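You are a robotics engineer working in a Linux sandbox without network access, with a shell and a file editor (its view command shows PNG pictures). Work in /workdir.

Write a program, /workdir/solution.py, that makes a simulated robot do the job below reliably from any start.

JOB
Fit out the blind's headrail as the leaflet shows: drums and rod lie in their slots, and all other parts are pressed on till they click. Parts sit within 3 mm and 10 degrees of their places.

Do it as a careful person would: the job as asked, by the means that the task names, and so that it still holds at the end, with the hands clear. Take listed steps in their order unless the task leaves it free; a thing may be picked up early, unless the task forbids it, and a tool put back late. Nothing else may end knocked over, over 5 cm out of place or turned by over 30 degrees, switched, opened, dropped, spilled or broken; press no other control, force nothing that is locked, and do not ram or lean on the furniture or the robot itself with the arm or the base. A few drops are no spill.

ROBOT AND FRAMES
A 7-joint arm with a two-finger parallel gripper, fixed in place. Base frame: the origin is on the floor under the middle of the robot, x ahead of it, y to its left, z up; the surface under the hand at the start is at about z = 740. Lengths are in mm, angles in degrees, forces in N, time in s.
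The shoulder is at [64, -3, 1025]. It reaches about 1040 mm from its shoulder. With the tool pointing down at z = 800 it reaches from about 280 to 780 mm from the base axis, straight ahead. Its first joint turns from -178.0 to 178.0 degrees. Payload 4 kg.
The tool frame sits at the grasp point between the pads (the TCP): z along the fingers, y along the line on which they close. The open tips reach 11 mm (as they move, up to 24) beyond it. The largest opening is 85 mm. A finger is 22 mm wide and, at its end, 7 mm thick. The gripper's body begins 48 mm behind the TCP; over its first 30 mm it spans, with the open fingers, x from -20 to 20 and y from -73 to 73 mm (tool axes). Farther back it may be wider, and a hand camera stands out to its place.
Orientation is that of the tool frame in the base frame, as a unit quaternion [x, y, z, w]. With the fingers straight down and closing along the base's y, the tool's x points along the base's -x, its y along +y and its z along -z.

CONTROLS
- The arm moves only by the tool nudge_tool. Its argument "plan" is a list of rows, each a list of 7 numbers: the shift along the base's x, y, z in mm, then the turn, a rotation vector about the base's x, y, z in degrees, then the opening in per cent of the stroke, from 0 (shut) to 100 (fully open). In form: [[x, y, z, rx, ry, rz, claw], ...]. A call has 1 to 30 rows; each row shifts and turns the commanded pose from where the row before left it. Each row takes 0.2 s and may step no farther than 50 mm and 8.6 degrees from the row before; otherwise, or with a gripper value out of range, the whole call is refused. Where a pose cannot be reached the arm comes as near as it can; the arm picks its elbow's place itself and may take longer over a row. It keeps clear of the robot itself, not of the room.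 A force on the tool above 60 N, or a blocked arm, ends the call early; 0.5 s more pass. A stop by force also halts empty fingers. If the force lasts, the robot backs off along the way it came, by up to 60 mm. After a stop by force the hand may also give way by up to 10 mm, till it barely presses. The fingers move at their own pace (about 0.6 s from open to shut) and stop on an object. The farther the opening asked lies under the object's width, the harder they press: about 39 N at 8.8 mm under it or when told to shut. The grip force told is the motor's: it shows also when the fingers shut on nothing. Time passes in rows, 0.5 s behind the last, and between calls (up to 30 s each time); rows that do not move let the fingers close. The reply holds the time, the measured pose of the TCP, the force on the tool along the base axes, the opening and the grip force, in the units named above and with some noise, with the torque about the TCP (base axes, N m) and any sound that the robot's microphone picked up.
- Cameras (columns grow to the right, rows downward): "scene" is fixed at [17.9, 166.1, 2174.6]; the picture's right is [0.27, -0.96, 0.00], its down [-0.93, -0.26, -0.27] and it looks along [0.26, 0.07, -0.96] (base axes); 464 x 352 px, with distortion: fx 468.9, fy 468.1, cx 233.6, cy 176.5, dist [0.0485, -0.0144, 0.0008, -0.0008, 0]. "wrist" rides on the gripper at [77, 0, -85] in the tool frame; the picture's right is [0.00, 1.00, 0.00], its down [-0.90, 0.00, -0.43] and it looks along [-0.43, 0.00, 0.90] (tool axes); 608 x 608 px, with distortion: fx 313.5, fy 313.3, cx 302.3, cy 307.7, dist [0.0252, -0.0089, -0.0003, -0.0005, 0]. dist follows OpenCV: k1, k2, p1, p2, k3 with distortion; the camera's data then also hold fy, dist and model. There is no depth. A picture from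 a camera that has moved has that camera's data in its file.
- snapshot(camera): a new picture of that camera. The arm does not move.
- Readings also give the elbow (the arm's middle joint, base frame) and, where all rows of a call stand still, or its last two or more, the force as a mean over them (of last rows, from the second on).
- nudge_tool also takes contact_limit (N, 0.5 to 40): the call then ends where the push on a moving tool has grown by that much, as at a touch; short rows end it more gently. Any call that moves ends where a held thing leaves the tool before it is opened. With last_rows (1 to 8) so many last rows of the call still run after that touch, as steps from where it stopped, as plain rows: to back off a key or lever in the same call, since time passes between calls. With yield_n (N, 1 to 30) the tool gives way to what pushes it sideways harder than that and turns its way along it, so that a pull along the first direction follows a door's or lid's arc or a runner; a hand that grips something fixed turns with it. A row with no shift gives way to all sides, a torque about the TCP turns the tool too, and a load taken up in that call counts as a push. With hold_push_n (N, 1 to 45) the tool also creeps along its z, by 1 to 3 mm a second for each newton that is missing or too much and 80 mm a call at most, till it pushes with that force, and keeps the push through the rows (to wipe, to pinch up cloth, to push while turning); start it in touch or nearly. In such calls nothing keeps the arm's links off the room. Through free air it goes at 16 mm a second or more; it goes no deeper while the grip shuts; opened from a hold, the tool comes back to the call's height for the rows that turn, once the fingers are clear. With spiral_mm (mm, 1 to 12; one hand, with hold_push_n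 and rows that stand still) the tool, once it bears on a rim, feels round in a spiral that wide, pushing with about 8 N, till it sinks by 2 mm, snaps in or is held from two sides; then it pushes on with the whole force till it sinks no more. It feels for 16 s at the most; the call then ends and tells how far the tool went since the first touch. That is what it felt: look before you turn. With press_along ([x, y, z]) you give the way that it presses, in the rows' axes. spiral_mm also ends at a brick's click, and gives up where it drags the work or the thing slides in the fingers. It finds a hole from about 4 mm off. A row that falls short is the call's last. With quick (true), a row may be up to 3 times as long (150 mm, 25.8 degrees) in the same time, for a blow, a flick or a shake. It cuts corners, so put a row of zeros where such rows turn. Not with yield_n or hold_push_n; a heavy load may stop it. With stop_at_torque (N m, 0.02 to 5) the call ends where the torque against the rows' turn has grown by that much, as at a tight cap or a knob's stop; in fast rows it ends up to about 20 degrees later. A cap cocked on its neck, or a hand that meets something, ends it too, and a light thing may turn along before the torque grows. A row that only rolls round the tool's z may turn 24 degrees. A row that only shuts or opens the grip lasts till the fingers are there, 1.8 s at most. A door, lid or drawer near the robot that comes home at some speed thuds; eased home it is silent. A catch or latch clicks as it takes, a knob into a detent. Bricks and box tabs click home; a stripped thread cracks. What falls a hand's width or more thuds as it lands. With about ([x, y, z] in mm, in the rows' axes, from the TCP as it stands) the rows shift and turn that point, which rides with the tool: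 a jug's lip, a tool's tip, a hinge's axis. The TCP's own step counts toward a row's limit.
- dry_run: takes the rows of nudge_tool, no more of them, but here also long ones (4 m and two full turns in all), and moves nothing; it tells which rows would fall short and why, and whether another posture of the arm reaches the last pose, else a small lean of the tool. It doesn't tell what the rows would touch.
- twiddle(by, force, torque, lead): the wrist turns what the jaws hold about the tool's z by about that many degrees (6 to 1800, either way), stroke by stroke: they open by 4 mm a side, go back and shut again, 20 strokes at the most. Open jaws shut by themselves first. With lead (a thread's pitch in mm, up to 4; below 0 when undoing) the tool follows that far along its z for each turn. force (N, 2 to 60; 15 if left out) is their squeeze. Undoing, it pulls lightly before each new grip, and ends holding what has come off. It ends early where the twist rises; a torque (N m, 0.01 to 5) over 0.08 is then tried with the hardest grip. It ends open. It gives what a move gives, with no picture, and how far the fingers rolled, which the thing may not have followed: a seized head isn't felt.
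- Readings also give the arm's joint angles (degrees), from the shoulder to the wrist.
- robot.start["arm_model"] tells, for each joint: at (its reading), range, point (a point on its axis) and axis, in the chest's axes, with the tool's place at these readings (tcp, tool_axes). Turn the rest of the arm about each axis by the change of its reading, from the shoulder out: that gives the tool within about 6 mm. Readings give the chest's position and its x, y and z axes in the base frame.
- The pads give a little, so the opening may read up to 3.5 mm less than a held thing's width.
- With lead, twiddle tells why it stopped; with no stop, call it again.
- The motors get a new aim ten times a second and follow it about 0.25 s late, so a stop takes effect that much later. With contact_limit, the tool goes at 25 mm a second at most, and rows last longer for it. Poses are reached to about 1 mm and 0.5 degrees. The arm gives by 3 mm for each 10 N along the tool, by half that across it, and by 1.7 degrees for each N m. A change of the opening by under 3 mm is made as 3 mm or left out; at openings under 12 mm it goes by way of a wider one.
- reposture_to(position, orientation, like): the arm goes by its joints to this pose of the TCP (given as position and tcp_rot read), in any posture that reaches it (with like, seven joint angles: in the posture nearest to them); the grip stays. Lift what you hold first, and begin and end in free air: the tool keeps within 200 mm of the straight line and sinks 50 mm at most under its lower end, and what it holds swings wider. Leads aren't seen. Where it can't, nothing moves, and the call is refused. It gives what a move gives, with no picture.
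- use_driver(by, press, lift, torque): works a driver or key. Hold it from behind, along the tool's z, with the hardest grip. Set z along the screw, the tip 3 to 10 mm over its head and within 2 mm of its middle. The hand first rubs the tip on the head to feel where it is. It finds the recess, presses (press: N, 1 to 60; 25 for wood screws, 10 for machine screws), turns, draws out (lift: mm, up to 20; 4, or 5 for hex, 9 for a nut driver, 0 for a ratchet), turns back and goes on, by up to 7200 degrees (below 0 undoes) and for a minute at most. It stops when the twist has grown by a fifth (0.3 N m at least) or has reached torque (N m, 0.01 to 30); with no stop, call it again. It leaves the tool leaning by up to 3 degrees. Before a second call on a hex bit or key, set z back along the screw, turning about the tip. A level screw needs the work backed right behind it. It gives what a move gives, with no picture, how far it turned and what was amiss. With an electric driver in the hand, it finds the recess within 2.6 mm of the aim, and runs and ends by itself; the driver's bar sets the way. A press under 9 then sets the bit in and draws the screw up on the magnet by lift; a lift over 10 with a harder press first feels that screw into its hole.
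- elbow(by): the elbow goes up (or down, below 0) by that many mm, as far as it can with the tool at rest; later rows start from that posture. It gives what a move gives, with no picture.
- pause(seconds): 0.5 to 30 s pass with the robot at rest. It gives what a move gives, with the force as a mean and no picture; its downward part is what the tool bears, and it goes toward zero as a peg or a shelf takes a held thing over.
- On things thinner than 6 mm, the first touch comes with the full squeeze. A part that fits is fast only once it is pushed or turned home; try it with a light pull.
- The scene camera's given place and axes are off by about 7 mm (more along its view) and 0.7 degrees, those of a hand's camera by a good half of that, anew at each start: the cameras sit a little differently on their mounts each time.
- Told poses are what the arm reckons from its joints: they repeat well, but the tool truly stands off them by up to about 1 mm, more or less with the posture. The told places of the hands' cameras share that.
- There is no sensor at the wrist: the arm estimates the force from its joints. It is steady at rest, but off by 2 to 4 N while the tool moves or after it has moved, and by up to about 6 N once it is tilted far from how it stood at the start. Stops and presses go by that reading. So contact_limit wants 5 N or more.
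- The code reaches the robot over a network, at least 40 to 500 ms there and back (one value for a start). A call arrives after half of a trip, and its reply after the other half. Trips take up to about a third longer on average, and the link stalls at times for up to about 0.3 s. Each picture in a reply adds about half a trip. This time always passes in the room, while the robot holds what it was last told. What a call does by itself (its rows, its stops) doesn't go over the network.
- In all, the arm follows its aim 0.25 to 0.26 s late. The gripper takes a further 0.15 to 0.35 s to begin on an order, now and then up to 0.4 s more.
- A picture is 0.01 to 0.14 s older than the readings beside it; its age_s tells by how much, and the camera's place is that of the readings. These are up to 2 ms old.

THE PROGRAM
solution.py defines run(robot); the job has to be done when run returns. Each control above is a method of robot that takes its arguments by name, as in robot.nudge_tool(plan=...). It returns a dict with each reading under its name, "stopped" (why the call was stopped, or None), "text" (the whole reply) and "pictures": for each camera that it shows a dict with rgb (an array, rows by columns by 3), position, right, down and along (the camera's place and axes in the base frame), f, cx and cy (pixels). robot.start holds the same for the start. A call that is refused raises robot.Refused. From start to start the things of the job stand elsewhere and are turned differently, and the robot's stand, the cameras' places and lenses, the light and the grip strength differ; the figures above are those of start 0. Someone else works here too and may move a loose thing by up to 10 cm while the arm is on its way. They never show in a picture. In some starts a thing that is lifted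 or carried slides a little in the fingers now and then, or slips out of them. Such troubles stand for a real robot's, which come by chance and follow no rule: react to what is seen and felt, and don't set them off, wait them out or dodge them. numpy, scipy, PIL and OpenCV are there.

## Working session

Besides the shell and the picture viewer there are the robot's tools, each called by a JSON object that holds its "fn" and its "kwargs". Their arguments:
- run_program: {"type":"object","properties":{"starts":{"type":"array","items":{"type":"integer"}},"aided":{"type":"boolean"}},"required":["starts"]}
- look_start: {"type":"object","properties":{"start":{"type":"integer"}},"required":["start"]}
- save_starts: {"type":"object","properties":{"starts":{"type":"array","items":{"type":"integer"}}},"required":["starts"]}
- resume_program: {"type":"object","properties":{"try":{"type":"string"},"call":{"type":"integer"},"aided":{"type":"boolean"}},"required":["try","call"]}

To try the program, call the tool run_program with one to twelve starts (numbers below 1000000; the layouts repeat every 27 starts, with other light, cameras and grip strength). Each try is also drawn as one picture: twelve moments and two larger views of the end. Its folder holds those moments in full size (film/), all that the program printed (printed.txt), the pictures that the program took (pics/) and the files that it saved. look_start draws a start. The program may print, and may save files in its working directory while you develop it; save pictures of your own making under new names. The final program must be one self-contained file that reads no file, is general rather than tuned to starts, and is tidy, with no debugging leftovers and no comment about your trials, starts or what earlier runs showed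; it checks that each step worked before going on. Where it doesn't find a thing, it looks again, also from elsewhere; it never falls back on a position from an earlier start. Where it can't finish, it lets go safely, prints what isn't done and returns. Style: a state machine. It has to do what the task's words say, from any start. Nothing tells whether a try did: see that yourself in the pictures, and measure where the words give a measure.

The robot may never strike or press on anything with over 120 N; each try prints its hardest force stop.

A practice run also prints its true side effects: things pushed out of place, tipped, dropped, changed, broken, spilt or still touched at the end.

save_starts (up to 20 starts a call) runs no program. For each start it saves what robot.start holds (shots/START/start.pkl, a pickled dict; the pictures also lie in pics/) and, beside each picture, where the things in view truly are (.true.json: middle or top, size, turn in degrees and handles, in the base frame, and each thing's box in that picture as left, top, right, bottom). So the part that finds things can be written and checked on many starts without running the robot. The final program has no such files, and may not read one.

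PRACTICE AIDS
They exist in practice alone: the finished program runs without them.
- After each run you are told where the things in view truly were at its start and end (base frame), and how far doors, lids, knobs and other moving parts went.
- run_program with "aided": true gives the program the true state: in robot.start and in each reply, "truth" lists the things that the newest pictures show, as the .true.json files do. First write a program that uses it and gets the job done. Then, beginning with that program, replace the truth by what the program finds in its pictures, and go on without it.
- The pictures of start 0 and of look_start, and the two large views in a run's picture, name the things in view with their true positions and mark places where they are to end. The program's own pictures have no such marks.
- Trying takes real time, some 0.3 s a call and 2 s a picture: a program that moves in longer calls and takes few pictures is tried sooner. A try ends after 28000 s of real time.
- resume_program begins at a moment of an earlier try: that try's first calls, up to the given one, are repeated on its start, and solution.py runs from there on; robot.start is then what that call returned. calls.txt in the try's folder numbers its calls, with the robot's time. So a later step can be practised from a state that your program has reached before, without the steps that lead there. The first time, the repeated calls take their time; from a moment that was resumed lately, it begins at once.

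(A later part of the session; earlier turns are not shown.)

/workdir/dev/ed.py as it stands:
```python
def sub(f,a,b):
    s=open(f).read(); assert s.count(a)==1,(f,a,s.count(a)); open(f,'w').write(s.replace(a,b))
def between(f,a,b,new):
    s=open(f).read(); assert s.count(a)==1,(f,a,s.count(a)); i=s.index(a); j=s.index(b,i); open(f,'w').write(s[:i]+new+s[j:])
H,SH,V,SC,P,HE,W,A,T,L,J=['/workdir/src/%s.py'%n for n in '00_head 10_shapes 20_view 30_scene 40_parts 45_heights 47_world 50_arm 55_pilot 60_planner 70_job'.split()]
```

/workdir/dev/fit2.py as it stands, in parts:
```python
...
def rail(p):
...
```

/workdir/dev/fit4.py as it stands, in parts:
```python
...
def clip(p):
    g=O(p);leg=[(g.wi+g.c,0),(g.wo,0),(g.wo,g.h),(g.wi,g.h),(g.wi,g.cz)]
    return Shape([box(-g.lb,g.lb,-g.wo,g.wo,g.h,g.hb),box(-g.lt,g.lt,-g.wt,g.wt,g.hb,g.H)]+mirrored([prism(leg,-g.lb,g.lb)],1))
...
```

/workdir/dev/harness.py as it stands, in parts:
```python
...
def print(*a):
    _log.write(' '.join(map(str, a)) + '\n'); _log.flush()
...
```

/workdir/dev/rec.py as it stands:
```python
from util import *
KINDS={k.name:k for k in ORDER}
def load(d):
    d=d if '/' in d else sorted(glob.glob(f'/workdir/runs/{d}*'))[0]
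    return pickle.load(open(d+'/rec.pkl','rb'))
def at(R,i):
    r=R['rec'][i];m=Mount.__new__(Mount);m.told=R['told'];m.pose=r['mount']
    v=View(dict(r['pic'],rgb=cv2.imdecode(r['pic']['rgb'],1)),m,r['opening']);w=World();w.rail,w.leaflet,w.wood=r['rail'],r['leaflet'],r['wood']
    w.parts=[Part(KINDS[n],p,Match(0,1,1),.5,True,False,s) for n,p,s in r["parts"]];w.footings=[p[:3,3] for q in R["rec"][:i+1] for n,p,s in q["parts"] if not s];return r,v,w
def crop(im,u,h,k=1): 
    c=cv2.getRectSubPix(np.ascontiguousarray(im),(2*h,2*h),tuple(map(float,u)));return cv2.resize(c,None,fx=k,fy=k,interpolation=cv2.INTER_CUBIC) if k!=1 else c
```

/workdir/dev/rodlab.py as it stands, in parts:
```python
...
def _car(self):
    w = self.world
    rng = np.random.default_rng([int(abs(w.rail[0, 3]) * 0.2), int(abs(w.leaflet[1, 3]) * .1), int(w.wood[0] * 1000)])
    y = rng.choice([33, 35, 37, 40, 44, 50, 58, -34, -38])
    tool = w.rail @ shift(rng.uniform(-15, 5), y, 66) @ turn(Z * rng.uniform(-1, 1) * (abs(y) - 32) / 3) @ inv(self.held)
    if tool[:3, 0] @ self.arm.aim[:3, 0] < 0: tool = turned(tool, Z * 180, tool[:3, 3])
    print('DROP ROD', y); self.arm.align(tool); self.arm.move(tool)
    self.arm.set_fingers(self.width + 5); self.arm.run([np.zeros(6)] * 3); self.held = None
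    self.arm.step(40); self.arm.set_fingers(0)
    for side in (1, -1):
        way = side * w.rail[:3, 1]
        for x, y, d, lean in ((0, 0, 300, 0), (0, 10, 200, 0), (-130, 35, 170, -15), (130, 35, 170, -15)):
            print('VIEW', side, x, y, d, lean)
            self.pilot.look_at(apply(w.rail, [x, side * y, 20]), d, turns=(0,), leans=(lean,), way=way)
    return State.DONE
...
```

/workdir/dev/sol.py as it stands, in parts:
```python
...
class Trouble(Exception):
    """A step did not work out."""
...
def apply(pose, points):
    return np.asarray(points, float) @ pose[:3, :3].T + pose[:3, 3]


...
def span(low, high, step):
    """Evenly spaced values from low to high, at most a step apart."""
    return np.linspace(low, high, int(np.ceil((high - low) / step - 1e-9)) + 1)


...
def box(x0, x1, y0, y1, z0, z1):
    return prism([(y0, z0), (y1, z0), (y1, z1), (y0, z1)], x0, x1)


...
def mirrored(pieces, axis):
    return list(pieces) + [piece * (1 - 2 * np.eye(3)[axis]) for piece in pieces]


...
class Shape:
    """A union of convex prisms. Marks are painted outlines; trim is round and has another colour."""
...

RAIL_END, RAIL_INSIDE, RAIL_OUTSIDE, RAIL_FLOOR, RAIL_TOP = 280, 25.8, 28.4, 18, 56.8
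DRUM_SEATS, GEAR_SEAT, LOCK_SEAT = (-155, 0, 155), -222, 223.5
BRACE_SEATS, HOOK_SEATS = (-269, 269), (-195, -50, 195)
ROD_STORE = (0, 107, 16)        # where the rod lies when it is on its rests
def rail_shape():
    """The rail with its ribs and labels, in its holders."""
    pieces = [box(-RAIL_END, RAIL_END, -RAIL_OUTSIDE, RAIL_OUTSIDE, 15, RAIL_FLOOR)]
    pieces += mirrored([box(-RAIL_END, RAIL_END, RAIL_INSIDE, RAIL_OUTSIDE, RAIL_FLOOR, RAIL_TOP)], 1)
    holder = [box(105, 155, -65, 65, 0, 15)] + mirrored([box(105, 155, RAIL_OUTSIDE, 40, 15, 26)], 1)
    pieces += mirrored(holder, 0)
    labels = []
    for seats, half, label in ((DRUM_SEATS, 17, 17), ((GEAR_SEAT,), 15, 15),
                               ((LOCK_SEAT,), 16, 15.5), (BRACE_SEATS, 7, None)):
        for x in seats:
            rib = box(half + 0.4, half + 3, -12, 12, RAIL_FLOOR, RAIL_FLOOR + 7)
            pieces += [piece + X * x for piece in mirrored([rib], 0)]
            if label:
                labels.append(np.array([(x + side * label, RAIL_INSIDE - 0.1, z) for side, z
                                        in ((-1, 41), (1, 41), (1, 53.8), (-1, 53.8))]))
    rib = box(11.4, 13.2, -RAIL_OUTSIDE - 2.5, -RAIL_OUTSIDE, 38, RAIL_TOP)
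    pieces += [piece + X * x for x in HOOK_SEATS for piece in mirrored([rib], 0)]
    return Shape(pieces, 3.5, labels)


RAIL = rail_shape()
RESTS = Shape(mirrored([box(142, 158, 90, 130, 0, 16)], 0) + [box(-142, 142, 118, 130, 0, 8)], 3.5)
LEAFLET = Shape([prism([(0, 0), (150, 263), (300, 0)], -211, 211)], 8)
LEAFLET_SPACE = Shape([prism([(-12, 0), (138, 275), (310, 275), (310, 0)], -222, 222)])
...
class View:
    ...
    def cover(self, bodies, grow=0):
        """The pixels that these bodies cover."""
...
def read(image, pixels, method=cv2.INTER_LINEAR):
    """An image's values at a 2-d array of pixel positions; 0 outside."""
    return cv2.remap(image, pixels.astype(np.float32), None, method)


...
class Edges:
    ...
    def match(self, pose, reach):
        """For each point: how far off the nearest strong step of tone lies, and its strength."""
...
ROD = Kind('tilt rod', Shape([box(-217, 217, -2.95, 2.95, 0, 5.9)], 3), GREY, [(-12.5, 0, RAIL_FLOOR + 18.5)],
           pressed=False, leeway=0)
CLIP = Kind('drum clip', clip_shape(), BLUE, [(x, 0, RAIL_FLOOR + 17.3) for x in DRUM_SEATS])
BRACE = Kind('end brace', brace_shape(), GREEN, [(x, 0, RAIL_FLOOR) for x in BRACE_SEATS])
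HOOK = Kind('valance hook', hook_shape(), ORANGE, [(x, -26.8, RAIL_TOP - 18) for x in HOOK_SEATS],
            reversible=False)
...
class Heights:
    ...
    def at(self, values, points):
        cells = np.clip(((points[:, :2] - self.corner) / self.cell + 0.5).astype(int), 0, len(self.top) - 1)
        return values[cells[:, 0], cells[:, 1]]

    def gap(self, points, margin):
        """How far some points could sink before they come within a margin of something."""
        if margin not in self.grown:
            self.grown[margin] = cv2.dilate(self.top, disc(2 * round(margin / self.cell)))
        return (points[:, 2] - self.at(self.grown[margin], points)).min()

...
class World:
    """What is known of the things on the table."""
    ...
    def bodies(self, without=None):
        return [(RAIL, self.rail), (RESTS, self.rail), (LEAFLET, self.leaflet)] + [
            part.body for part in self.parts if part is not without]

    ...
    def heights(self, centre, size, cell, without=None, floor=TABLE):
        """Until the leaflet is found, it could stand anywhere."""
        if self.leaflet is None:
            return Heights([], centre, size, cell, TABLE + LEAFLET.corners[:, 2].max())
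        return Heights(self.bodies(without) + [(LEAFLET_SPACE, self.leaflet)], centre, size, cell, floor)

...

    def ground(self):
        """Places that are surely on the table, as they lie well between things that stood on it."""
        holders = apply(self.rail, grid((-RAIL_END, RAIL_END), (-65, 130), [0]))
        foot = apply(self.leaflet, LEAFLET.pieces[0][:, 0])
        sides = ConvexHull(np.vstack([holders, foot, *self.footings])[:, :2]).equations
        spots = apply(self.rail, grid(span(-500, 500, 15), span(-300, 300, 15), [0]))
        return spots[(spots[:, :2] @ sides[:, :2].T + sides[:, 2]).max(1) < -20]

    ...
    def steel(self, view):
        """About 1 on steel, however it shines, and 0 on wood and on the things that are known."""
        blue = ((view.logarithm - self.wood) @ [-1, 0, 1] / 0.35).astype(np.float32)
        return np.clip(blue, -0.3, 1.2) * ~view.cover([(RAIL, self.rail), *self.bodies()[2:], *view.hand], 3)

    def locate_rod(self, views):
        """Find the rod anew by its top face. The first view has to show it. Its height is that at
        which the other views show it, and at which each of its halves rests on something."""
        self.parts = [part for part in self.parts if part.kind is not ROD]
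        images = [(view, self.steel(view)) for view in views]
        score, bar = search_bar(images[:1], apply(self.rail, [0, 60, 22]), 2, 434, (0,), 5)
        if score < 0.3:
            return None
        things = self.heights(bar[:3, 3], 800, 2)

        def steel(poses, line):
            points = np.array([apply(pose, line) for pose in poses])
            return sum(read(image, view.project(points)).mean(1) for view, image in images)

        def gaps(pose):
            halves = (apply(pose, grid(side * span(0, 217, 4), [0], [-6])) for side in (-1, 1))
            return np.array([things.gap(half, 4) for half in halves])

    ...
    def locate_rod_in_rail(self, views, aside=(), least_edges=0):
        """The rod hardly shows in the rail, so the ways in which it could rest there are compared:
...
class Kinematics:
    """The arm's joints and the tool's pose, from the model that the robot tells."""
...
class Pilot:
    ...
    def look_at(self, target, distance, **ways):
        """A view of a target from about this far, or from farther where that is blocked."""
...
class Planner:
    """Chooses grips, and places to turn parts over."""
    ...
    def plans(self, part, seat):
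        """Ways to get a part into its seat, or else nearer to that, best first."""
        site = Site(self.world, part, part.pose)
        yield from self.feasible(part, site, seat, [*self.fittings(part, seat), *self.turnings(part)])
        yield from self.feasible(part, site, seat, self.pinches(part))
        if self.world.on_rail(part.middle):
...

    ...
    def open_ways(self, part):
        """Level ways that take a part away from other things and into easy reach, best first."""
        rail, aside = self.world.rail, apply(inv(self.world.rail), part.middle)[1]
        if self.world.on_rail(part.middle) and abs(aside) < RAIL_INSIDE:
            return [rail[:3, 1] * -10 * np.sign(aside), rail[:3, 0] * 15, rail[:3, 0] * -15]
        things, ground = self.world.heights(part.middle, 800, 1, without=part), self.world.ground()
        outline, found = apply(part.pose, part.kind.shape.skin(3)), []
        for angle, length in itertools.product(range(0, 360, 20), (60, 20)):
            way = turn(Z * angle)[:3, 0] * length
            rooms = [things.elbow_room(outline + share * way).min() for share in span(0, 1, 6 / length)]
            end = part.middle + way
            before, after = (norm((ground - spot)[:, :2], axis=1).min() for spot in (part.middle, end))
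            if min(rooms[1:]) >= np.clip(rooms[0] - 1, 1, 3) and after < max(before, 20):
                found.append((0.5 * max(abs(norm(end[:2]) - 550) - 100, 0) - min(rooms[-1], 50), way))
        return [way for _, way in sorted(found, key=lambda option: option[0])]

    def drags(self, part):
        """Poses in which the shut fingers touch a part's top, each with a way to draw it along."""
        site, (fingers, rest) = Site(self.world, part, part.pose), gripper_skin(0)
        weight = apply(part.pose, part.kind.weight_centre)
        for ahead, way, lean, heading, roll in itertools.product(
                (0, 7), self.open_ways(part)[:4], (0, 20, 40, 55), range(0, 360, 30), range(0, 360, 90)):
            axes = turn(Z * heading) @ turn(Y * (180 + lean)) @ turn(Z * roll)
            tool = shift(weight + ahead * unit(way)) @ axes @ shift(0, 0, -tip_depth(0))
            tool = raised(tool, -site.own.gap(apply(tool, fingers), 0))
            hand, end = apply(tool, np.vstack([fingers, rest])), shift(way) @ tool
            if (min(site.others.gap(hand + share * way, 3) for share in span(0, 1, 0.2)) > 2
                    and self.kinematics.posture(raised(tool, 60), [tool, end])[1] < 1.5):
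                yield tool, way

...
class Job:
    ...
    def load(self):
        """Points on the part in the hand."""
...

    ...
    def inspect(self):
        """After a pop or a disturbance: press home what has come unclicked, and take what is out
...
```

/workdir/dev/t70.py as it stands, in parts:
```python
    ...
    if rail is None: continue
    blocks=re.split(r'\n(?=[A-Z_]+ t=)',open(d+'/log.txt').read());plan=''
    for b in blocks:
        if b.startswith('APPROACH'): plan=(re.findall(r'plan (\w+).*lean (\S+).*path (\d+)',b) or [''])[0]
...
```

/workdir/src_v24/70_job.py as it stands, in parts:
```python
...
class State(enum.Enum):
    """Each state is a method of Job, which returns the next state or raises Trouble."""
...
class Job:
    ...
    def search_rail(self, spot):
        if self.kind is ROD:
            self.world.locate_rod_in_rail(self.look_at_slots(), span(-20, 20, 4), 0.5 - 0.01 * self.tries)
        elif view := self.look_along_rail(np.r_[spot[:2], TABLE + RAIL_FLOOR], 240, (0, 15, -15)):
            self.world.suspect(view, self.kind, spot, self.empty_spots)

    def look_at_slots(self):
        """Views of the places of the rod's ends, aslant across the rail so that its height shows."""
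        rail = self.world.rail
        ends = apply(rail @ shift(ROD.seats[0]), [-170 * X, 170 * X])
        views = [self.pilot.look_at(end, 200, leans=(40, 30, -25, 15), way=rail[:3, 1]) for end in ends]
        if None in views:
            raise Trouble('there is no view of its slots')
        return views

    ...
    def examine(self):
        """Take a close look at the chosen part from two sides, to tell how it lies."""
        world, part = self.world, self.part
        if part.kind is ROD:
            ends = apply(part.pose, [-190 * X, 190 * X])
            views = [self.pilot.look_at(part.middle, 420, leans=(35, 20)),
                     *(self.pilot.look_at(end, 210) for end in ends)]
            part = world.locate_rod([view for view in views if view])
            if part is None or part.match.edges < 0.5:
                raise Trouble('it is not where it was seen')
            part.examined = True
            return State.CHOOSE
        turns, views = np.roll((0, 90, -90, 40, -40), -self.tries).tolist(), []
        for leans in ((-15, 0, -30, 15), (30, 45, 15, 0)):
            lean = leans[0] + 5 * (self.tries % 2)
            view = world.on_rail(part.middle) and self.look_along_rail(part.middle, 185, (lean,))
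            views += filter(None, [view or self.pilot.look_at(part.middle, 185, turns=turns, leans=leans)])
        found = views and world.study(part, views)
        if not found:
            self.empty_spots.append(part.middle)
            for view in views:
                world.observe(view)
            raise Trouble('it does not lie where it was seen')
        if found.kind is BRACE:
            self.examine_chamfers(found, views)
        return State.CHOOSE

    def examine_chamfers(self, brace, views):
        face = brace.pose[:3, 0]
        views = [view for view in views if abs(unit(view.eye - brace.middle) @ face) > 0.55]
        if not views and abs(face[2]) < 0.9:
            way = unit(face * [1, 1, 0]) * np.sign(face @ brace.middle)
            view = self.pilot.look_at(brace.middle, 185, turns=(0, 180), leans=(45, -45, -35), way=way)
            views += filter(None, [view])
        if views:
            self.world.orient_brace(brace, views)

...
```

View /workdir/tmp/a.png

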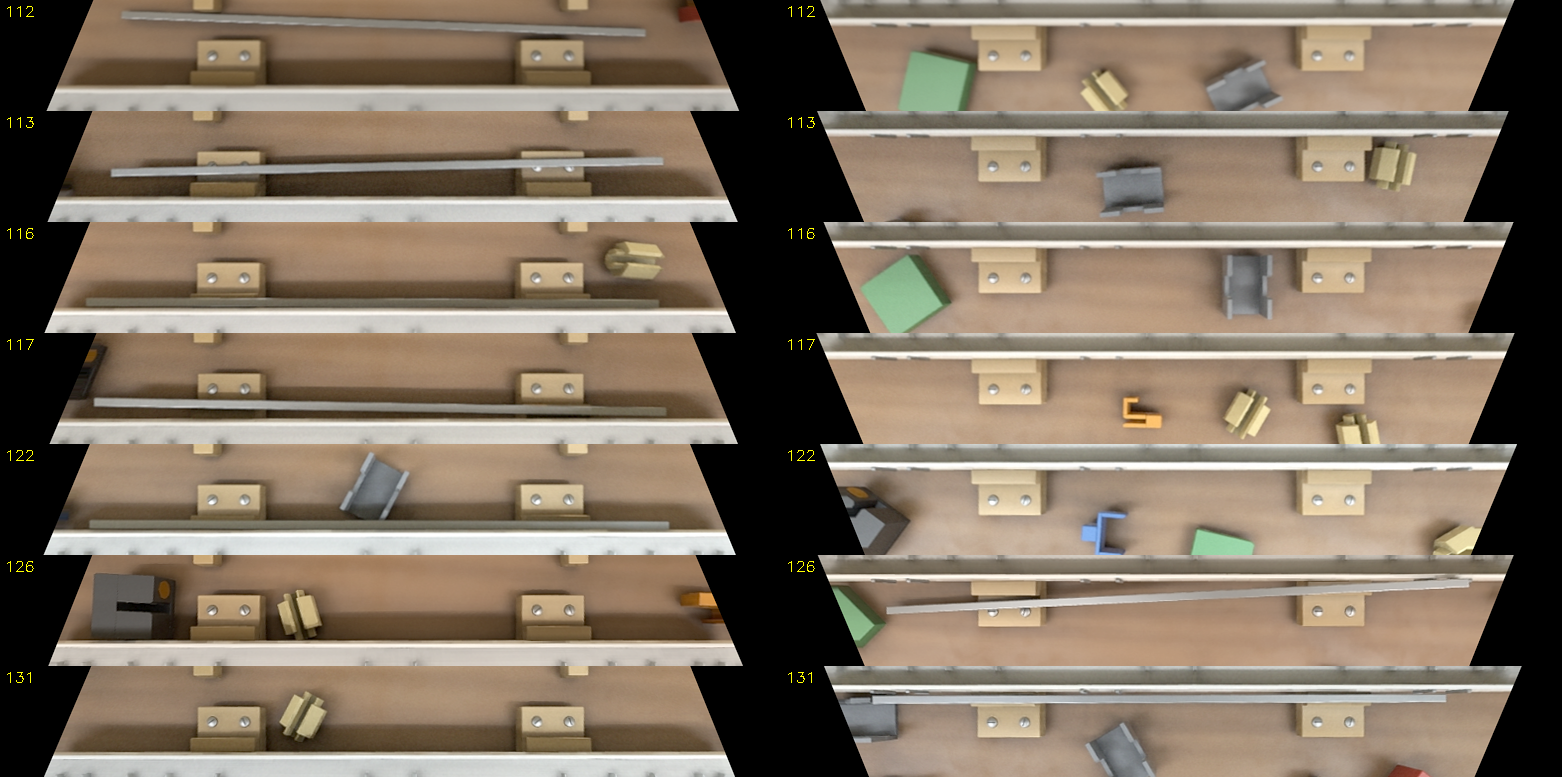

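```bash
cd /workdir/dev && export OMP_NUM_THREADS=1 && cat > t82.py <<'E'
from rec import *
import sol
CH=Shape(RAIL.pieces[:3])
_sb=sol.search_bar;last=[0]
def sb(*a):
    r=_sb(*a);last[0]=r[0];return r
sol.search_bar=sb
def mk(shape,grow):
    def steel(self,view):
        blue=((view.logarithm-self.wood)@[-1,0,1]/0.35).astype(np.float32)
        return np.clip(blue,-0.3,1.2)*~(view.cover([(shape,self.rail)],grow)|view.cover([*self.bodies()[2:],*view.hand],3))
    return steel
for d in sorted(glob.glob('../runs/036_start*')):
    R=load(d.split('/')[-1]); n=len(R['rec'])
    for i in (n-8,n-4):
        r,v,w=at(R,i);t=[t for t in r['truth'] if 'rod' in t['name']][0]
        print(d[-3:],i,'true',apply(inv(w.rail),t['centre']),t['tilt'])
        for name,sh,g in (('rail3',RAIL,3),('ch3',CH,3),('ch2',CH,2),('ch1',CH,1)):
            World.steel=mk(sh,g);p=w.locate_rod([v])
            print('     ',name,'%.2f'%last[0],*([apply(inv(w.rail),p.middle),(inv(w.rail)@p.pose)[:3,0],'edges %.2f'%p.match.edges] if p else []))
E
python3 t82.py
```

```text
112 13 true [-5.86 79.32  3.06] 0
      rail3 1.04 [-5.74 79.77  3.01] [-1.    0.03  0.  ] edges 0.85
      ch3 1.04 [-5.74 79.77  3.01] [-1.    0.03  0.  ] edges 0.85
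      ch2 1.04 [-5.74 79.77  3.01] [-1.    0.03  0.  ] edges 0.85
      ch1 1.04 [-5.74 79.77  3.01] [-1.    0.03  0.  ] edges 0.85
112 17 true [-5.86 79.32  3.06] 0
      rail3 1.04 [-5.88 79.53  3.01] [-1.    0.04  0.  ] edges 0.69
      ch3 1.03 [-5.88 79.53  3.01] [-1.    0.04  0.  ] edges 0.69
      ch2 1.03 [-5.88 79.53  3.01] [-1.    0.04  0.  ] edges 0.69
      ch1 1.03 [-5.88 79.53  3.01] [-1.    0.04  0.  ] edges 0.69
113 13 true [-1.53 52.41 17.8 ] 90
      rail3 0.79 [-3.16 52.6  17.96] [ 1.    0.02 -0.  ] edges 0.85
      ch3 1.09 [-2.33 52.61 17.96] [ 1.    0.02 -0.  ] edges 0.84
      ch2 1.09 [-2.33 52.61 17.96] [ 1.    0.02 -0.  ] edges 0.84
      ch1 1.09 [-2.33 52.61 17.96] [ 1.    0.02 -0.  ] edges 0.84
113 17 true [-1.53 52.41 17.8 ] 90
      rail3 0.78 [ 5.93 51.26 23.6 ] [ 1.    0.03 -0.04] edges 0.71
      ch3 1.09 [-2.65 52.93 17.96] [ 1.    0.02 -0.  ] edges 0.71
      ch2 1.09 [-2.65 52.93 17.96] [ 1.    0.02 -0.  ] edges 0.71
      ch1 1.09 [-2.65 52.93 17.96] [ 1.    0.02 -0.  ] edges 0.71
116 13 true [-13.76  32.5   29.51] 0
      rail3 0.46 [-16.9   33.78  34.84] [ 1.   -0.    0.04] edges 0.79
      ch3 0.67 [-16.9   33.78  34.84] [ 1.   -0.    0.04] edges 0.79
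      ch2 0.67 [-15.45  33.82  38.97] [ 1.   -0.    0.05] edges 0.77
      ch1 0.69 [-35.27  34.16  59.75] [ 1. -0. -0.] edges 0.71
116 17 true [-13.76  32.5   29.51] 0
      rail3 0.11
      ch3 0.11
      ch2 0.11
      ch1 0.12
117 13 true [-7.3  37.56 29.07] 0
      rail3 0.72 [-7.88 38.79 28.95] [ 1.   -0.02  0.  ] edges 0.80
      ch3 1.01 [-7.89 38.79 28.95] [ 1.   -0.02  0.  ] edges 0.80
      ch2 1.01 [-7.89 38.79 28.95] [ 1.   -0.02  0.  ] edges 0.80
      ch1 1.01 [-7.89 38.79 28.95] [ 1.   -0.02  0.  ] edges 0.80
117 17 true [-7.3  37.56 29.07] 0
      rail3 0.51 [-125.87   40.32   29.04] [ 1.   -0.01 -0.01] edges 0.61
      ch3 0.66 [-3.42 38.16 28.96] [ 1.    0.01 -0.  ] edges 0.52
      ch2 0.72 [-4.26 38.21 28.96] [ 1.   -0.02 -0.  ] edges 0.74
      ch1 0.74 [-6.92 38.26 28.95] [ 1.   -0.02  0.  ] edges 0.73
122 13 true [-12.73  33.4   33.27] 2
      rail3 0.48 [-13.14  33.5   32.91] [ 1.   -0.    0.03] edges 0.78
      ch3 0.71 [-13.14  33.5   32.91] [ 1.   -0.    0.03] edges 0.78
      ch2 0.72 [-13.14  33.5   32.91] [ 1.   -0.    0.03] edges 0.78
      ch1 0.72 [-13.14  33.5   32.91] [ 1.   -0.    0.03] edges 0.78
122 17 true [-12.73  33.4   33.27] 2
      rail3 0.11
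      ch3 0.11
      ch2 0.11
      ch1 0.11
126 18 true [-14.43 -41.24  35.71] 7
      rail3 0.58 [ 24.67 -34.1   59.75] [-1.   -0.01  0.  ] edges 0.70
      ch3 0.82 [ 29.41 -34.06  59.76] [-1.   -0.01 -0.  ] edges 0.69
      ch2 0.82 [ 29.41 -34.06  59.76] [-1.   -0.01 -0.  ] edges 0.69
      ch1 0.82 [ 29.41 -34.06  59.76] [-1.   -0.01 -0.  ] edges 0.69
126 22 true [-14.43 -41.24  35.71] 7
      rail3 0.68 [-15.85 -42.65  35.65] [-0.99 -0.05 -0.12] edges 0.96
      ch3 0.97 [-15.52 -42.63  35.78] [-0.99 -0.05 -0.12] edges 0.96
      ch2 0.97 [-15.46 -42.63  35.69] [-0.99 -0.05 -0.12] edges 0.96
      ch1 0.98 [-15.77 -42.65  35.52] [-0.99 -0.05 -0.12] edges 0.96
131 13 true [ -8.05 -34.63  29.68] 0
      rail3 0.18
      ch3 0.25
      ch2 0.30 [ 14.63 -40.69  28.96] [-1. -0.  0.] edges 0.40
      ch1 0.65 [ 15.39 -34.7   28.95] [-1. -0.  0.] edges 0.94
131 17 true [ -8.05 -34.63  29.68] 0
      rail3 0.71 [ 33.85 -35.46  59.75] [-1. -0.  0.] edges 0.74
      ch3 1.02 [ 34.11 -35.24  40.27] [-1.   -0.    0.09] edges 0.84
      ch2 1.02 [ 34.11 -35.24  40.27] [-1.   -0.    0.09] edges 0.84
      ch1 1.02 [ 34.11 -35.24  40.27] [-1.   -0.    0.09] edges 0.84
```

```bash
cd /workdir/dev && export OMP_NUM_THREADS=1 && grep -l "DROP ROD" ../runs/*/log.txt | tr '\n' ' '; cat > t83.py <<'E'
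from rec import *
import sol, re, inspect, textwrap
CH=Shape(RAIL.pieces[:3]); sol.CH=CH
src=textwrap.dedent(inspect.getsource(World.locate_rod)); st=textwrap.dedent(inspect.getsource(World.steel))
def variant(cell,margin,ch):
    ns=dict(vars(sol)); exec(src.replace('800, 2)','800, %s)'%cell).replace('half, 4)','half, %s)'%margin),ns); exec(st.replace('(RAIL,','(CH,') if ch else st,ns)
    return ns['locate_rod'],ns['steel']
V={'old':variant(2,4,0),'c1m2':variant(1,2,1),'c1m1':variant(1,1,1)}
cases=[]
for d in sorted(glob.glob('../runs/036_start*')):
    n=len(load(d.split('/')[-1])['rec']); cases.append((d,[[n-4] if d[-3:] in('126','131') else [n-8]]))
for f in sorted(glob.glob('../runs/0[23]*/log.txt')):
    txt=open(f).read(); d=os.path.dirname(f)
    if ('DROP ROD' in txt or '/034_' in f) and os.path.exists(d+'/rec.pkl') and '036_' not in f:
        L=[[int(x) for x in re.findall(r'pic (\d+)',b)] for b in re.split(r'\n(?=[A-Z_]+ t=)',txt) if re.match(r'EXAMINE t=\d+ tilt rod',b)]
        cases.append((d,[l for l in (L[1:3] if 'DROP ROD' in txt else L[:1]) if l]))
for d,LL in cases:
    try: R=load(d.split('/')[-1])
    except Exception as e: continue
    for L in LL:
        vs=[at(R,i) for i in L]; w=vs[0][2]; t=[t for r,_,_ in vs for t in (r['truth'] or []) if 'rod' in t['name']]
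        if not t: continue
        c=apply(inv(w.rail),t[0]['centre']); s='%s %s true %s tilt %s'%(d[8:],len(L),c.round(),t[0]['tilt']%90)
        for name,(f,g) in V.items():
            World.steel=g; p=f(w,[v for _,v,_ in vs])
            s+=' | %s %s e%.2f'%(name,(apply(inv(w.rail),p.middle)-c).round(1),p.match.edges) if p else ' | %s none'%name
        print(s,flush=True)
E
timeout 560 python3 t83.py
```

```text
../runs/026_start167/log.txt ../runs/026_start168/log.txt ../runs/026_start169/log.txt ../runs/026_start170/log.txt ../runs/026_start171/log.txt ../runs/028_start171/log.txt ../runs/028_start172/log.txt ../runs/028_start173/log.txt ../runs/028_start175/log.txt ../runs/029_start175/log.txt ../runs/029_start176/log.txt ../runs/029_start177/log.txt ../runs/029_start178/log.txt ../runs/036_start112/log.txt ../runs/036_start113/log.txt ../runs/036_start116/log.txt ../runs/036_start117/log.txt ../runs/036_start122/log.txt ../runs/036_start126/log.txt ../runs/036_start131/log.txt 036_start112 1 true [-6. 79.  3.] tilt 0 | old [ 0.1  0.4 -0.1] e0.85 | c1m2 [ 0.1  0.4 -0.1] e0.85 | c1m1 [ 0.1  0.4 -0.1] e0.85
036_start113 1 true [-2. 52. 18.] tilt 0 | old [-1.6  0.2  0.2] e0.85 | c1m2 [-0.7  0.2  0.2] e0.84 | c1m1 [-0.8  0.2  0.1] e0.84
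036_start116 1 true [-14.  33.  30.] tilt 0 | old [-3.1  1.3  5.3] e0.79 | c1m2 [-0.1  1.2 -0.6] e0.83 | c1m1 [ 0.3  1.2 -0.6] e0.83
036_start117 1 true [-7. 38. 29.] tilt 0 | old [-0.6  1.2 -0.1] e0.80 | c1m2 [-0.6  1.2 -0.1] e0.80 | c1m1 [-0.6  1.2 -0.1] e0.80
036_start122 1 true [-13.  33.  33.] tilt 2 | old [-0.4  0.1 -0.4] e0.78 | c1m2 [9.4 0.2 0.1] e0.79 | c1m1 [ 9.2  0.2 -0. ] e0.79
036_start126 1 true [-14. -41.  36.] tilt 7 | old [-1.4 -1.4 -0.1] e0.96 | c1m2 [-1.1 -1.4 -0.4] e0.96 | c1m1 [  4.4  -1.2 -11.6] e0.95
036_start131 1 true [ -8. -35.  30.] tilt 0 | old [41.9 -0.8 30.1] e0.74 | c1m2 [21.4 -0.5 -0.7] e0.92 | c1m1 [21.4 -0.5 -0.7] e0.92
026_start167 3 true [-12. 135.  12.] tilt 2 | old [-0.7 -0.2  0.4] e0.82 | c1m2 [-0.7 -0.2  0.3] e0.81 | c1m1 [-0.7 -0.2  0.2] e0.81
026_start168 3 true [ 24. 137.  13.] tilt 3 | old [-0.2 -0.2  0.4] e0.82 | c1m2 [-0.2 -0.2  0.3] e0.81 | c1m1 [-0.2 -0.2  0.3] e0.81
026_start169 3 true [ 11. 135.   3.] tilt 0 | old [-0.3 -0.6 -0. ] e0.85 | c1m2 [-0.3 -0.6 -0. ] e0.85 | c1m1 [-0.3 -0.6 -0. ] e0.85
026_start169 3 true [ 11. 135.   3.] tilt 0 | old [-0.3 -0.4 -0.1] e0.84 | c1m2 [-0.3 -0.4 -0.1] e0.84 | c1m1 [-0.3 -0.4 -0.1] e0.84
026_start170 3 true [ 25. 134.  13.] tilt 3 | old [ 0.8 -0.9  0.5] e0.72 | c1m2 [ 0.8 -0.9  0.5] e0.72 | c1m1 [ 0.8 -0.9  0.4] e0.72
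026_start171 3 true [ 28. 136.   3.] tilt 0 | old [-0.2  0.6 -0.1] e0.82 | c1m2 [-0.2  0.6 -0.1] e0.82 | c1m1 [-0.2  0.6 -0.1] e0.82
026_start171 3 true [ 28. 136.   3.] tilt 0 | old [ 0.2  0.4 -0. ] e0.79 | c1m2 [ 0.2  0.4 -0. ] e0.79 | c1m1 [ 0.2  0.4 -0. ] e0.79
028_start171 3 true [-30. 140.   3.] tilt 0 | old [ 0.5  0.1 -0.1] e0.80 | c1m2 [ 0.5  0.1 -0.1] e0.80 | c1m1 [ 0.5  0.1 -0.1] e0.80
028_start171 3 true [-88. 155.   3.] tilt 0 | old [ 1.3  0.2 -0.1] e0.78 | c1m2 [ 1.3  0.2 -0.1] e0.78 | c1m1 [ 1.3  0.2 -0.1] e0.78
028_start172 3 true [ 22. 134.   3.] tilt 0 | old [ 0.3  0.6 -0. ] e0.84 | c1m2 [ 0.3  0.6 -0. ] e0.84 | c1m1 [ 0.3  0.6 -0. ] e0.84
028_start172 3 true [ 22. 134.   3.] tilt 0 | old [ 0.3  0.6 -0. ] e0.79 | c1m2 [ 0.3  0.6 -0. ] e0.79 | c1m1 [ 0.3  0.6 -0. ] e0.79
028_start173 3 true [-11. 139.   3.] tilt 0 | old [ 1.1 -0.9 -0. ] e0.81 | c1m2 [ 1.1 -0.9 -0. ] e0.81 | c1m1 [ 1.1 -0.9 -0. ] e0.81
028_start173 3 true [  6. 149.   3.] tilt 0 | old [ 0.7 -0.3 -0.1] e0.86 | c1m2 [ 0.7 -0.3 -0.1] e0.86 | c1m1 [ 0.7 -0.3 -0.1] e0.86
028_start175 3 true [-16. 139.   3.] tilt 0 | old [-0.3  0.4 -0. ] e0.75 | c1m2 [-0.3  0.4 -0. ] e0.75 | c1m1 [-0.3  0.4 -0. ] e0.75
028_start175 3 true [-16. 139.   3.] tilt 0 | old [-0.4  0.6 -0. ] e0.82 | c1m2 [-0.4  0.6 -0. ] e0.82 | c1m1 [-0.4  0.6 -0. ] e0.82
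029_start175 3 true [-16. 139.   3.] tilt 0 | old [-0.2  1.3 -0. ] e0.82 | c1m2 [-0.2  1.3 -0. ] e0.82 | c1m1 [-0.2  1.3 -0. ] e0.82
029_start175 3 true [-25. 155.   3.] tilt 0 | old [-0.2  0.8 -0. ] e0.81 | c1m2 [-0.2  0.8 -0. ] e0.81 | c1m1 [-0.2  0.8 -0. ] e0.81
029_start176 3 true [-16. 135.   3.] tilt 0 | old [ 8.5 -8.1 15.5] e0.44 | c1m2 [-0.8 -0.1 -0.1] e0.81 | c1m1 [-0.8 -0.1 -0.1] e0.81
029_start176 3 true [-16. 135.   3.] tilt 0 | old [-0.8 -0.2 -0.1] e0.82 | c1m2 [-0.8 -0.2 -0.1] e0.82 | c1m1 [-0.8 -0.2 -0.1] e0.82
029_start177 3 true [-17. 138.   3.] tilt 0 | old [-1.6  0.7  4.5] e0.67 | c1m2 [-1.1  0.2 -0. ] e0.78 | c1m1 [-1.1  0.2 -0. ] e0.78
029_start177 3 true [-34. 142.   3.] tilt 0 | old [-0.8  0.4 -0.1] e0.83 | c1m2 [-0.8  0.4 -0.1] e0.83 | c1m1 [-0.8  0.4 -0.1] e0.83
029_start178 3 true [ -6. 135.   3.] tilt 0 | old [-1.1 -0.1 -0. ] e0.87 | c1m2 [-1.1 -0.1 -0. ] e0.87 | c1m1 [-1.1 -0.1 -0. ] e0.87
029_start178 3 true [ -6. 135.   3.] tilt 0 | old [-0.9 -0.1 -0.1] e0.85 | c1m2 [-0.9 -0.1 -0.1] e0.85 | c1m1 [-0.9 -0.1 -0.1] e0.85
034_start122 3 true [  1. 108.  19.] tilt 0 | old [-0.6 -0.8 -0.3] e0.81 | c1m2 [-0.6 -0.8 -0.3] e0.81 | c1m1 [-0.6 -0.8 -0.3] e0.81
034_start128 3 true [ -0. 107.  19.] tilt 0 | old [0.3 0.  0. ] e0.75 | c1m2 [0.3 0.  0. ] e0.76 | c1m1 [0.4 0.  0. ] e0.75
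034_start137 3 true [  1. 108.  20.] tilt 0 | old [-1.3 -1.  -0.7] e0.80 | c1m2 [-1.3 -1.  -0.7] e0.80 | c1m1 [-1.3 -1.  -0.7] e0.80
034_start211 3 true [  0. 106.  19.] tilt 0 | old [-0.6  0.5 -0.1] e0.81 | c1m2 [-0.6  0.5 -0.1] e0.81 | c1m1 [-0.6  0.5 -0.1] e0.81
034_start214 3 true [  1. 107.  19.] tilt 0 | old [-1.1 -0.2 -0.5] e0.78 | c1m2 [-1.1 -0.2 -0.5] e0.78 | c1m1 [-1.1 -0.2 -0.5] e0.78
034_start218 3 true [ -2. 108.  19.] tilt 0 | old [ 1.4 -0.4  0.3] e0.79 | c1m2 [ 1.4 -0.4  0.3] e0.79 | c1m1 [ 1.4 -0.4  0.3] e0.79
034_start219 3 true [  0. 108.  20.] tilt 0 | old [-0.4 -0.7 -0.8] e0.83 | c1m2 [-0.4 -0.7 -0.8] e0.83 | c1m1 [-0.4 -0.7 -0.8] e0.83
```

```bash
cd /workdir/dev && export OMP_NUM_THREADS=1 && cat > e4.py <<'E'
from ed import *
sub(SH,"RAIL = rail_shape()\n","RAIL = rail_shape()\nCHANNEL = Shape(RAIL.pieces[:3])        # its floor and walls alone\n")
sub(SH,"RAIL_END, RAIL_INSIDE, RAIL_OUTSIDE, RAIL_FLOOR, RAIL_TOP = 280, 25.8, 28.4, 18, 56.8\n","RAIL_END, RAIL_INSIDE, RAIL_OUTSIDE, RAIL_FLOOR, RAIL_TOP = 280, 25.8, 28.4, 18, 56.8\nHOLDER_EDGE = 65\n")
sub(SH,"holder = [box(105, 155, -65, 65, 0, 15)] + mirrored([box(105, 155, RAIL_OUTSIDE, 40, 15, 26)], 1)","holder = [box(105, 155, -HOLDER_EDGE, HOLDER_EDGE, 0, 15),\n              *mirrored([box(105, 155, RAIL_OUTSIDE, 40, 15, 26)], 1)]")
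sub(W,"(-RAIL_END, RAIL_END), (-65, 130)","(-RAIL_END, RAIL_END), (-HOLDER_EDGE, 130)")
sub(W,"view.cover([(RAIL, self.rail), *self.bodies()[2:], *view.hand], 3)","view.cover([(CHANNEL, self.rail), *self.bodies()[2:], *view.hand], 3)")
sub(W,"things = self.heights(bar[:3, 3], 800, 2)","things = self.heights(bar[:3, 3], 800, 1)")
sub(W,"things.gap(half, 4)","things.gap(half, 2)")
sub(W,'''    def ground(self):
''','''    def beside_rail(self, point):
        """For a point close outside one of the rail's walls the level way off it, else None."""
        x, y, _ = apply(inv(self.rail), point)
        close = abs(x) < RAIL_END and RAIL_INSIDE <= abs(y) < HOLDER_EDGE + 3
        return np.sign(y) * self.rail[:3, 1] if close else None

    def ground(self):
''')
sub(L,'''        return [way for _, way in sorted(found, key=lambda option: option[0])]
''','''        ways = [way for _, way in sorted(found, key=lambda option: option[0])][:4]
        outward = self.world.beside_rail(part.middle)
        return ways if outward is None else ways + [25 * outward]       # also down from the holders
''')
sub(L,"(0, 7), self.open_ways(part)[:4],","(0, 7), self.open_ways(part),")
sub(J,'''        if self.kind is ROD:
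            self.world.locate_rod_in_rail(self.look_at_slots(), span(-20, 20, 4), 0.5 - 0.01 * self.tries)
        elif view''','''        if self.kind is ROD:
            if not any(self.look_down_wall(side * self.world.rail[:3, 1]) for side in (1, -1)):
                self.world.locate_rod_in_rail(self.look_at_slots(), span(-20, 20, 4), 0.5 - 0.01 * self.tries)
        elif view''')
sub(J,'''    def look_at_slots(self):
''','''    def look_down_wall(self, outward):
        """Look for the rod from straight above the outside of a wall. Returns it, or None."""
        view = self.pilot.look_at(apply(self.world.rail, Z * 20), 300, turns=(0,), leans=(0, -5), way=outward)
        return view and self.world.locate_rod([view])

    def look_at_slots(self):
''')
between(J,'''        if part.kind is ROD:
            ends = apply(part.pose, [-190 * X, 190 * X])''','''        turns, views = np.roll''','''        if part.kind is ROD:
            return self.examine_rod()
''')
sub(J,'''    def examine_chamfers(self''','''    def examine_rod(self):
        if (outward := self.world.beside_rail(self.part.middle)) is not None:
            rod = self.look_down_wall(outward)
        else:
            views = [self.pilot.look_at(self.part.middle, 420, leans=(35, 20)),
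                     *(self.pilot.look_at(end, 210) for end in apply(self.part.pose, [-190 * X, 190 * X]))]
            rod = self.world.locate_rod([view for view in views if view])
        if rod is None or rod.match.edges < 0.5:
            raise Trouble('it is not where it was seen')
        rod.examined = True
        return State.CHOOSE

    def examine_chamfers(self''')
E
cat ed.py; python3 e4.py && cd .. && python3 dev/build.py && grep -n -A8 "def examine(self)" src/70_job.py && cd dev && cat > t84.py <<'E'
from rec import *
for d in sorted(glob.glob('../runs/036_start*')):
    R=load(d.split('/')[-1]); n=len(R['rec']); r,v,w=at(R,n-4 if d[-3:] in('126','131') else n-8)
    w.parts=[p for p in w.parts if p.kind in (CLIP,BRACE,HOOK)]
    p=w.locate_rod([v]); P=Planner(w,Kinematics(R['start'])); t=time.time()
    pl=list(itertools.islice(P.plans(p,ROD.seats[0]),2)); t1=time.time()-t
    dr=list(itertools.islice(P.drags(p),2))
    print(d[-3:],apply(inv(w.rail),p.middle),[(bool(q.seat),q.grip.flat,round(q.cost,1)) for q in pl],'%.0fs'%t1,[(apply(inv(w.rail),T[:3,3]).round(),(inv(w.rail)@T)[:3,2],way@w.rail[:3,:3]) for T,way in dr[:1]],'%.0fs'%(time.time()-t))
E
python3 t84.py
```

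```text
def sub(f,a,b):
    s=open(f).read(); assert s.count(a)==1,(f,a,s.count(a)); open(f,'w').write(s.replace(a,b))
def between(f,a,b,new):
    s=open(f).read(); assert s.count(a)==1,(f,a,s.count(a)); i=s.index(a); j=s.index(b,i); open(f,'w').write(s[:i]+new+s[j:])
H,SH,V,SC,P,HE,W,A,T,L,J=['/workdir/src/%s.py'%n for n in '00_head 10_shapes 20_view 30_scene 40_parts 45_heights 47_world 50_arm 55_pilot 60_planner 70_job'.split()]
183:    def examine(self):
184-        """Take a close look at the chosen part from two sides, to tell how it lies."""
185-        world, part = self.world, self.part
186-        if part.kind is ROD:
187-            return self.examine_rod()
188-        turns, views = np.roll((0, 90, -90, 40, -40), -self.tries).tolist(), []
189-        for leans in ((-15, 0, -30, 15), (30, 45, 15, 0)):
190-            lean = leans[0] + 5 * (self.tries % 2)
191-            view = world.on_rail(part.middle) and self.look_along_rail(part.middle, 185, (lean,))
112 [-5.74 79.77  3.01] [(True, True, np.float64(13.2)), (True, True, np.float64(13.2))] 3s [(array([-6., 80., 30.]), array([-0., -0., -1.]), array([19.69, -3.49, -0.  ]))] 4s
113 [-2.28 52.61 17.95] [] 5s [(array([-2., 53., 45.]), array([ 0., -0., -1.]), array([ 0., 25., -0.]))] 6s
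116 [-13.9   33.71  28.95] [] 7s [] 8s
117 [-7.81 38.79 28.95] [] 7s [(array([-2., 52., 54.]), array([-0.24, -0.24, -0.94]), array([-0., 25.,  0.]))] 8s
122 [-5.72 33.48 28.95] [] 7s [] 8s
126 [-15.52 -42.64  35.3 ] [] 10s [(array([-18., -50.,  62.]), array([ 0.09,  0.33, -0.94]), array([  0., -25.,  -0.]))] 11s
131 [-35.03 -35.26  28.96] [] 6s [(array([-35., -50.,  53.]), array([ 0.  ,  0.34, -0.94]), array([ -0., -25.,  -0.]))] 7s
```

```bash
cd /workdir && ls src dev runs | head -150 && wc -l src/*.py
```

```text
dev:
braces.py
build.py
collect.py
diag.py
drift.py
drops.py
e1.py
e2.py
e3.py
e4.py
ed.py
ends.py
fit0.py
fit1.py
fit2.py
fit3.py
fit4.py
harness.py
lab.py
lab2.py
lg.sh
rec.py
rodlab.py
settle.py
show.py
slides.sh
sol.py
stop.py
stress2.py
stress3.py
t1.py
t10.py
t11.py
t12.py
t13.py
t14.py
t15.py
t16.py
t17.py
t18.py
t19.py
t2.py
t20.py
t21.py
t22.py
t23.py
t24.py
t25.py
t26.py
t27.py
t28.py
t29.py
t3.py
t30.py
t31.py
t32.py
t33.py
t34.py
t35.py
t36.py
t37.py
t38.py
t39.py
t4.py
t40.py
t41.py
t42.py
t43.py
t44.py
t45.py
t46.py
t47.py
t48.py
t49.py
t5.py
t50.py
t51.py
t52.py
t53.py
t54.py
t55.py
t56.py
t57.py
t58.py
t59.py
t6.py
t60.py
t61.py
t7.py
t70.py
t71.py
t72.py
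t73.py
t74.py
t75.py
t76.py
t77.py
t78.py
t79.py
t8.py
t80.py
t81.py
t82.py
t83.py
t84.py
t9.py
tr.sh
tru.py
util.py

runs:
002_start1
004_start4
005_start4
006_start4
007_start0
007_start1
008_start10
008_start13
008_start16
008_start19
008_start2
008_start20
008_start23
008_start25
008_start5
008_start7
009_start0
010_start0
011_start0
012_start0
013_start0
014_start0
015_start0
016_start0
017_start1
017_start2
017_start3
018_start1
018_start2
018_start3
018_start6
019_start109
019_start111
019_start112
019_start113
019_start114
019_start115
019_start116
   101 src/00_head.py
   242 src/10_shapes.py
   224 src/20_view.py
   104 src/30_scene.py
   399 src/40_parts.py
    54 src/45_heights.py
   238 src/47_world.py
   184 src/50_arm.py
   105 src/55_pilot.py
   339 src/60_planner.py
   533 src/70_job.py
  2523 total
```

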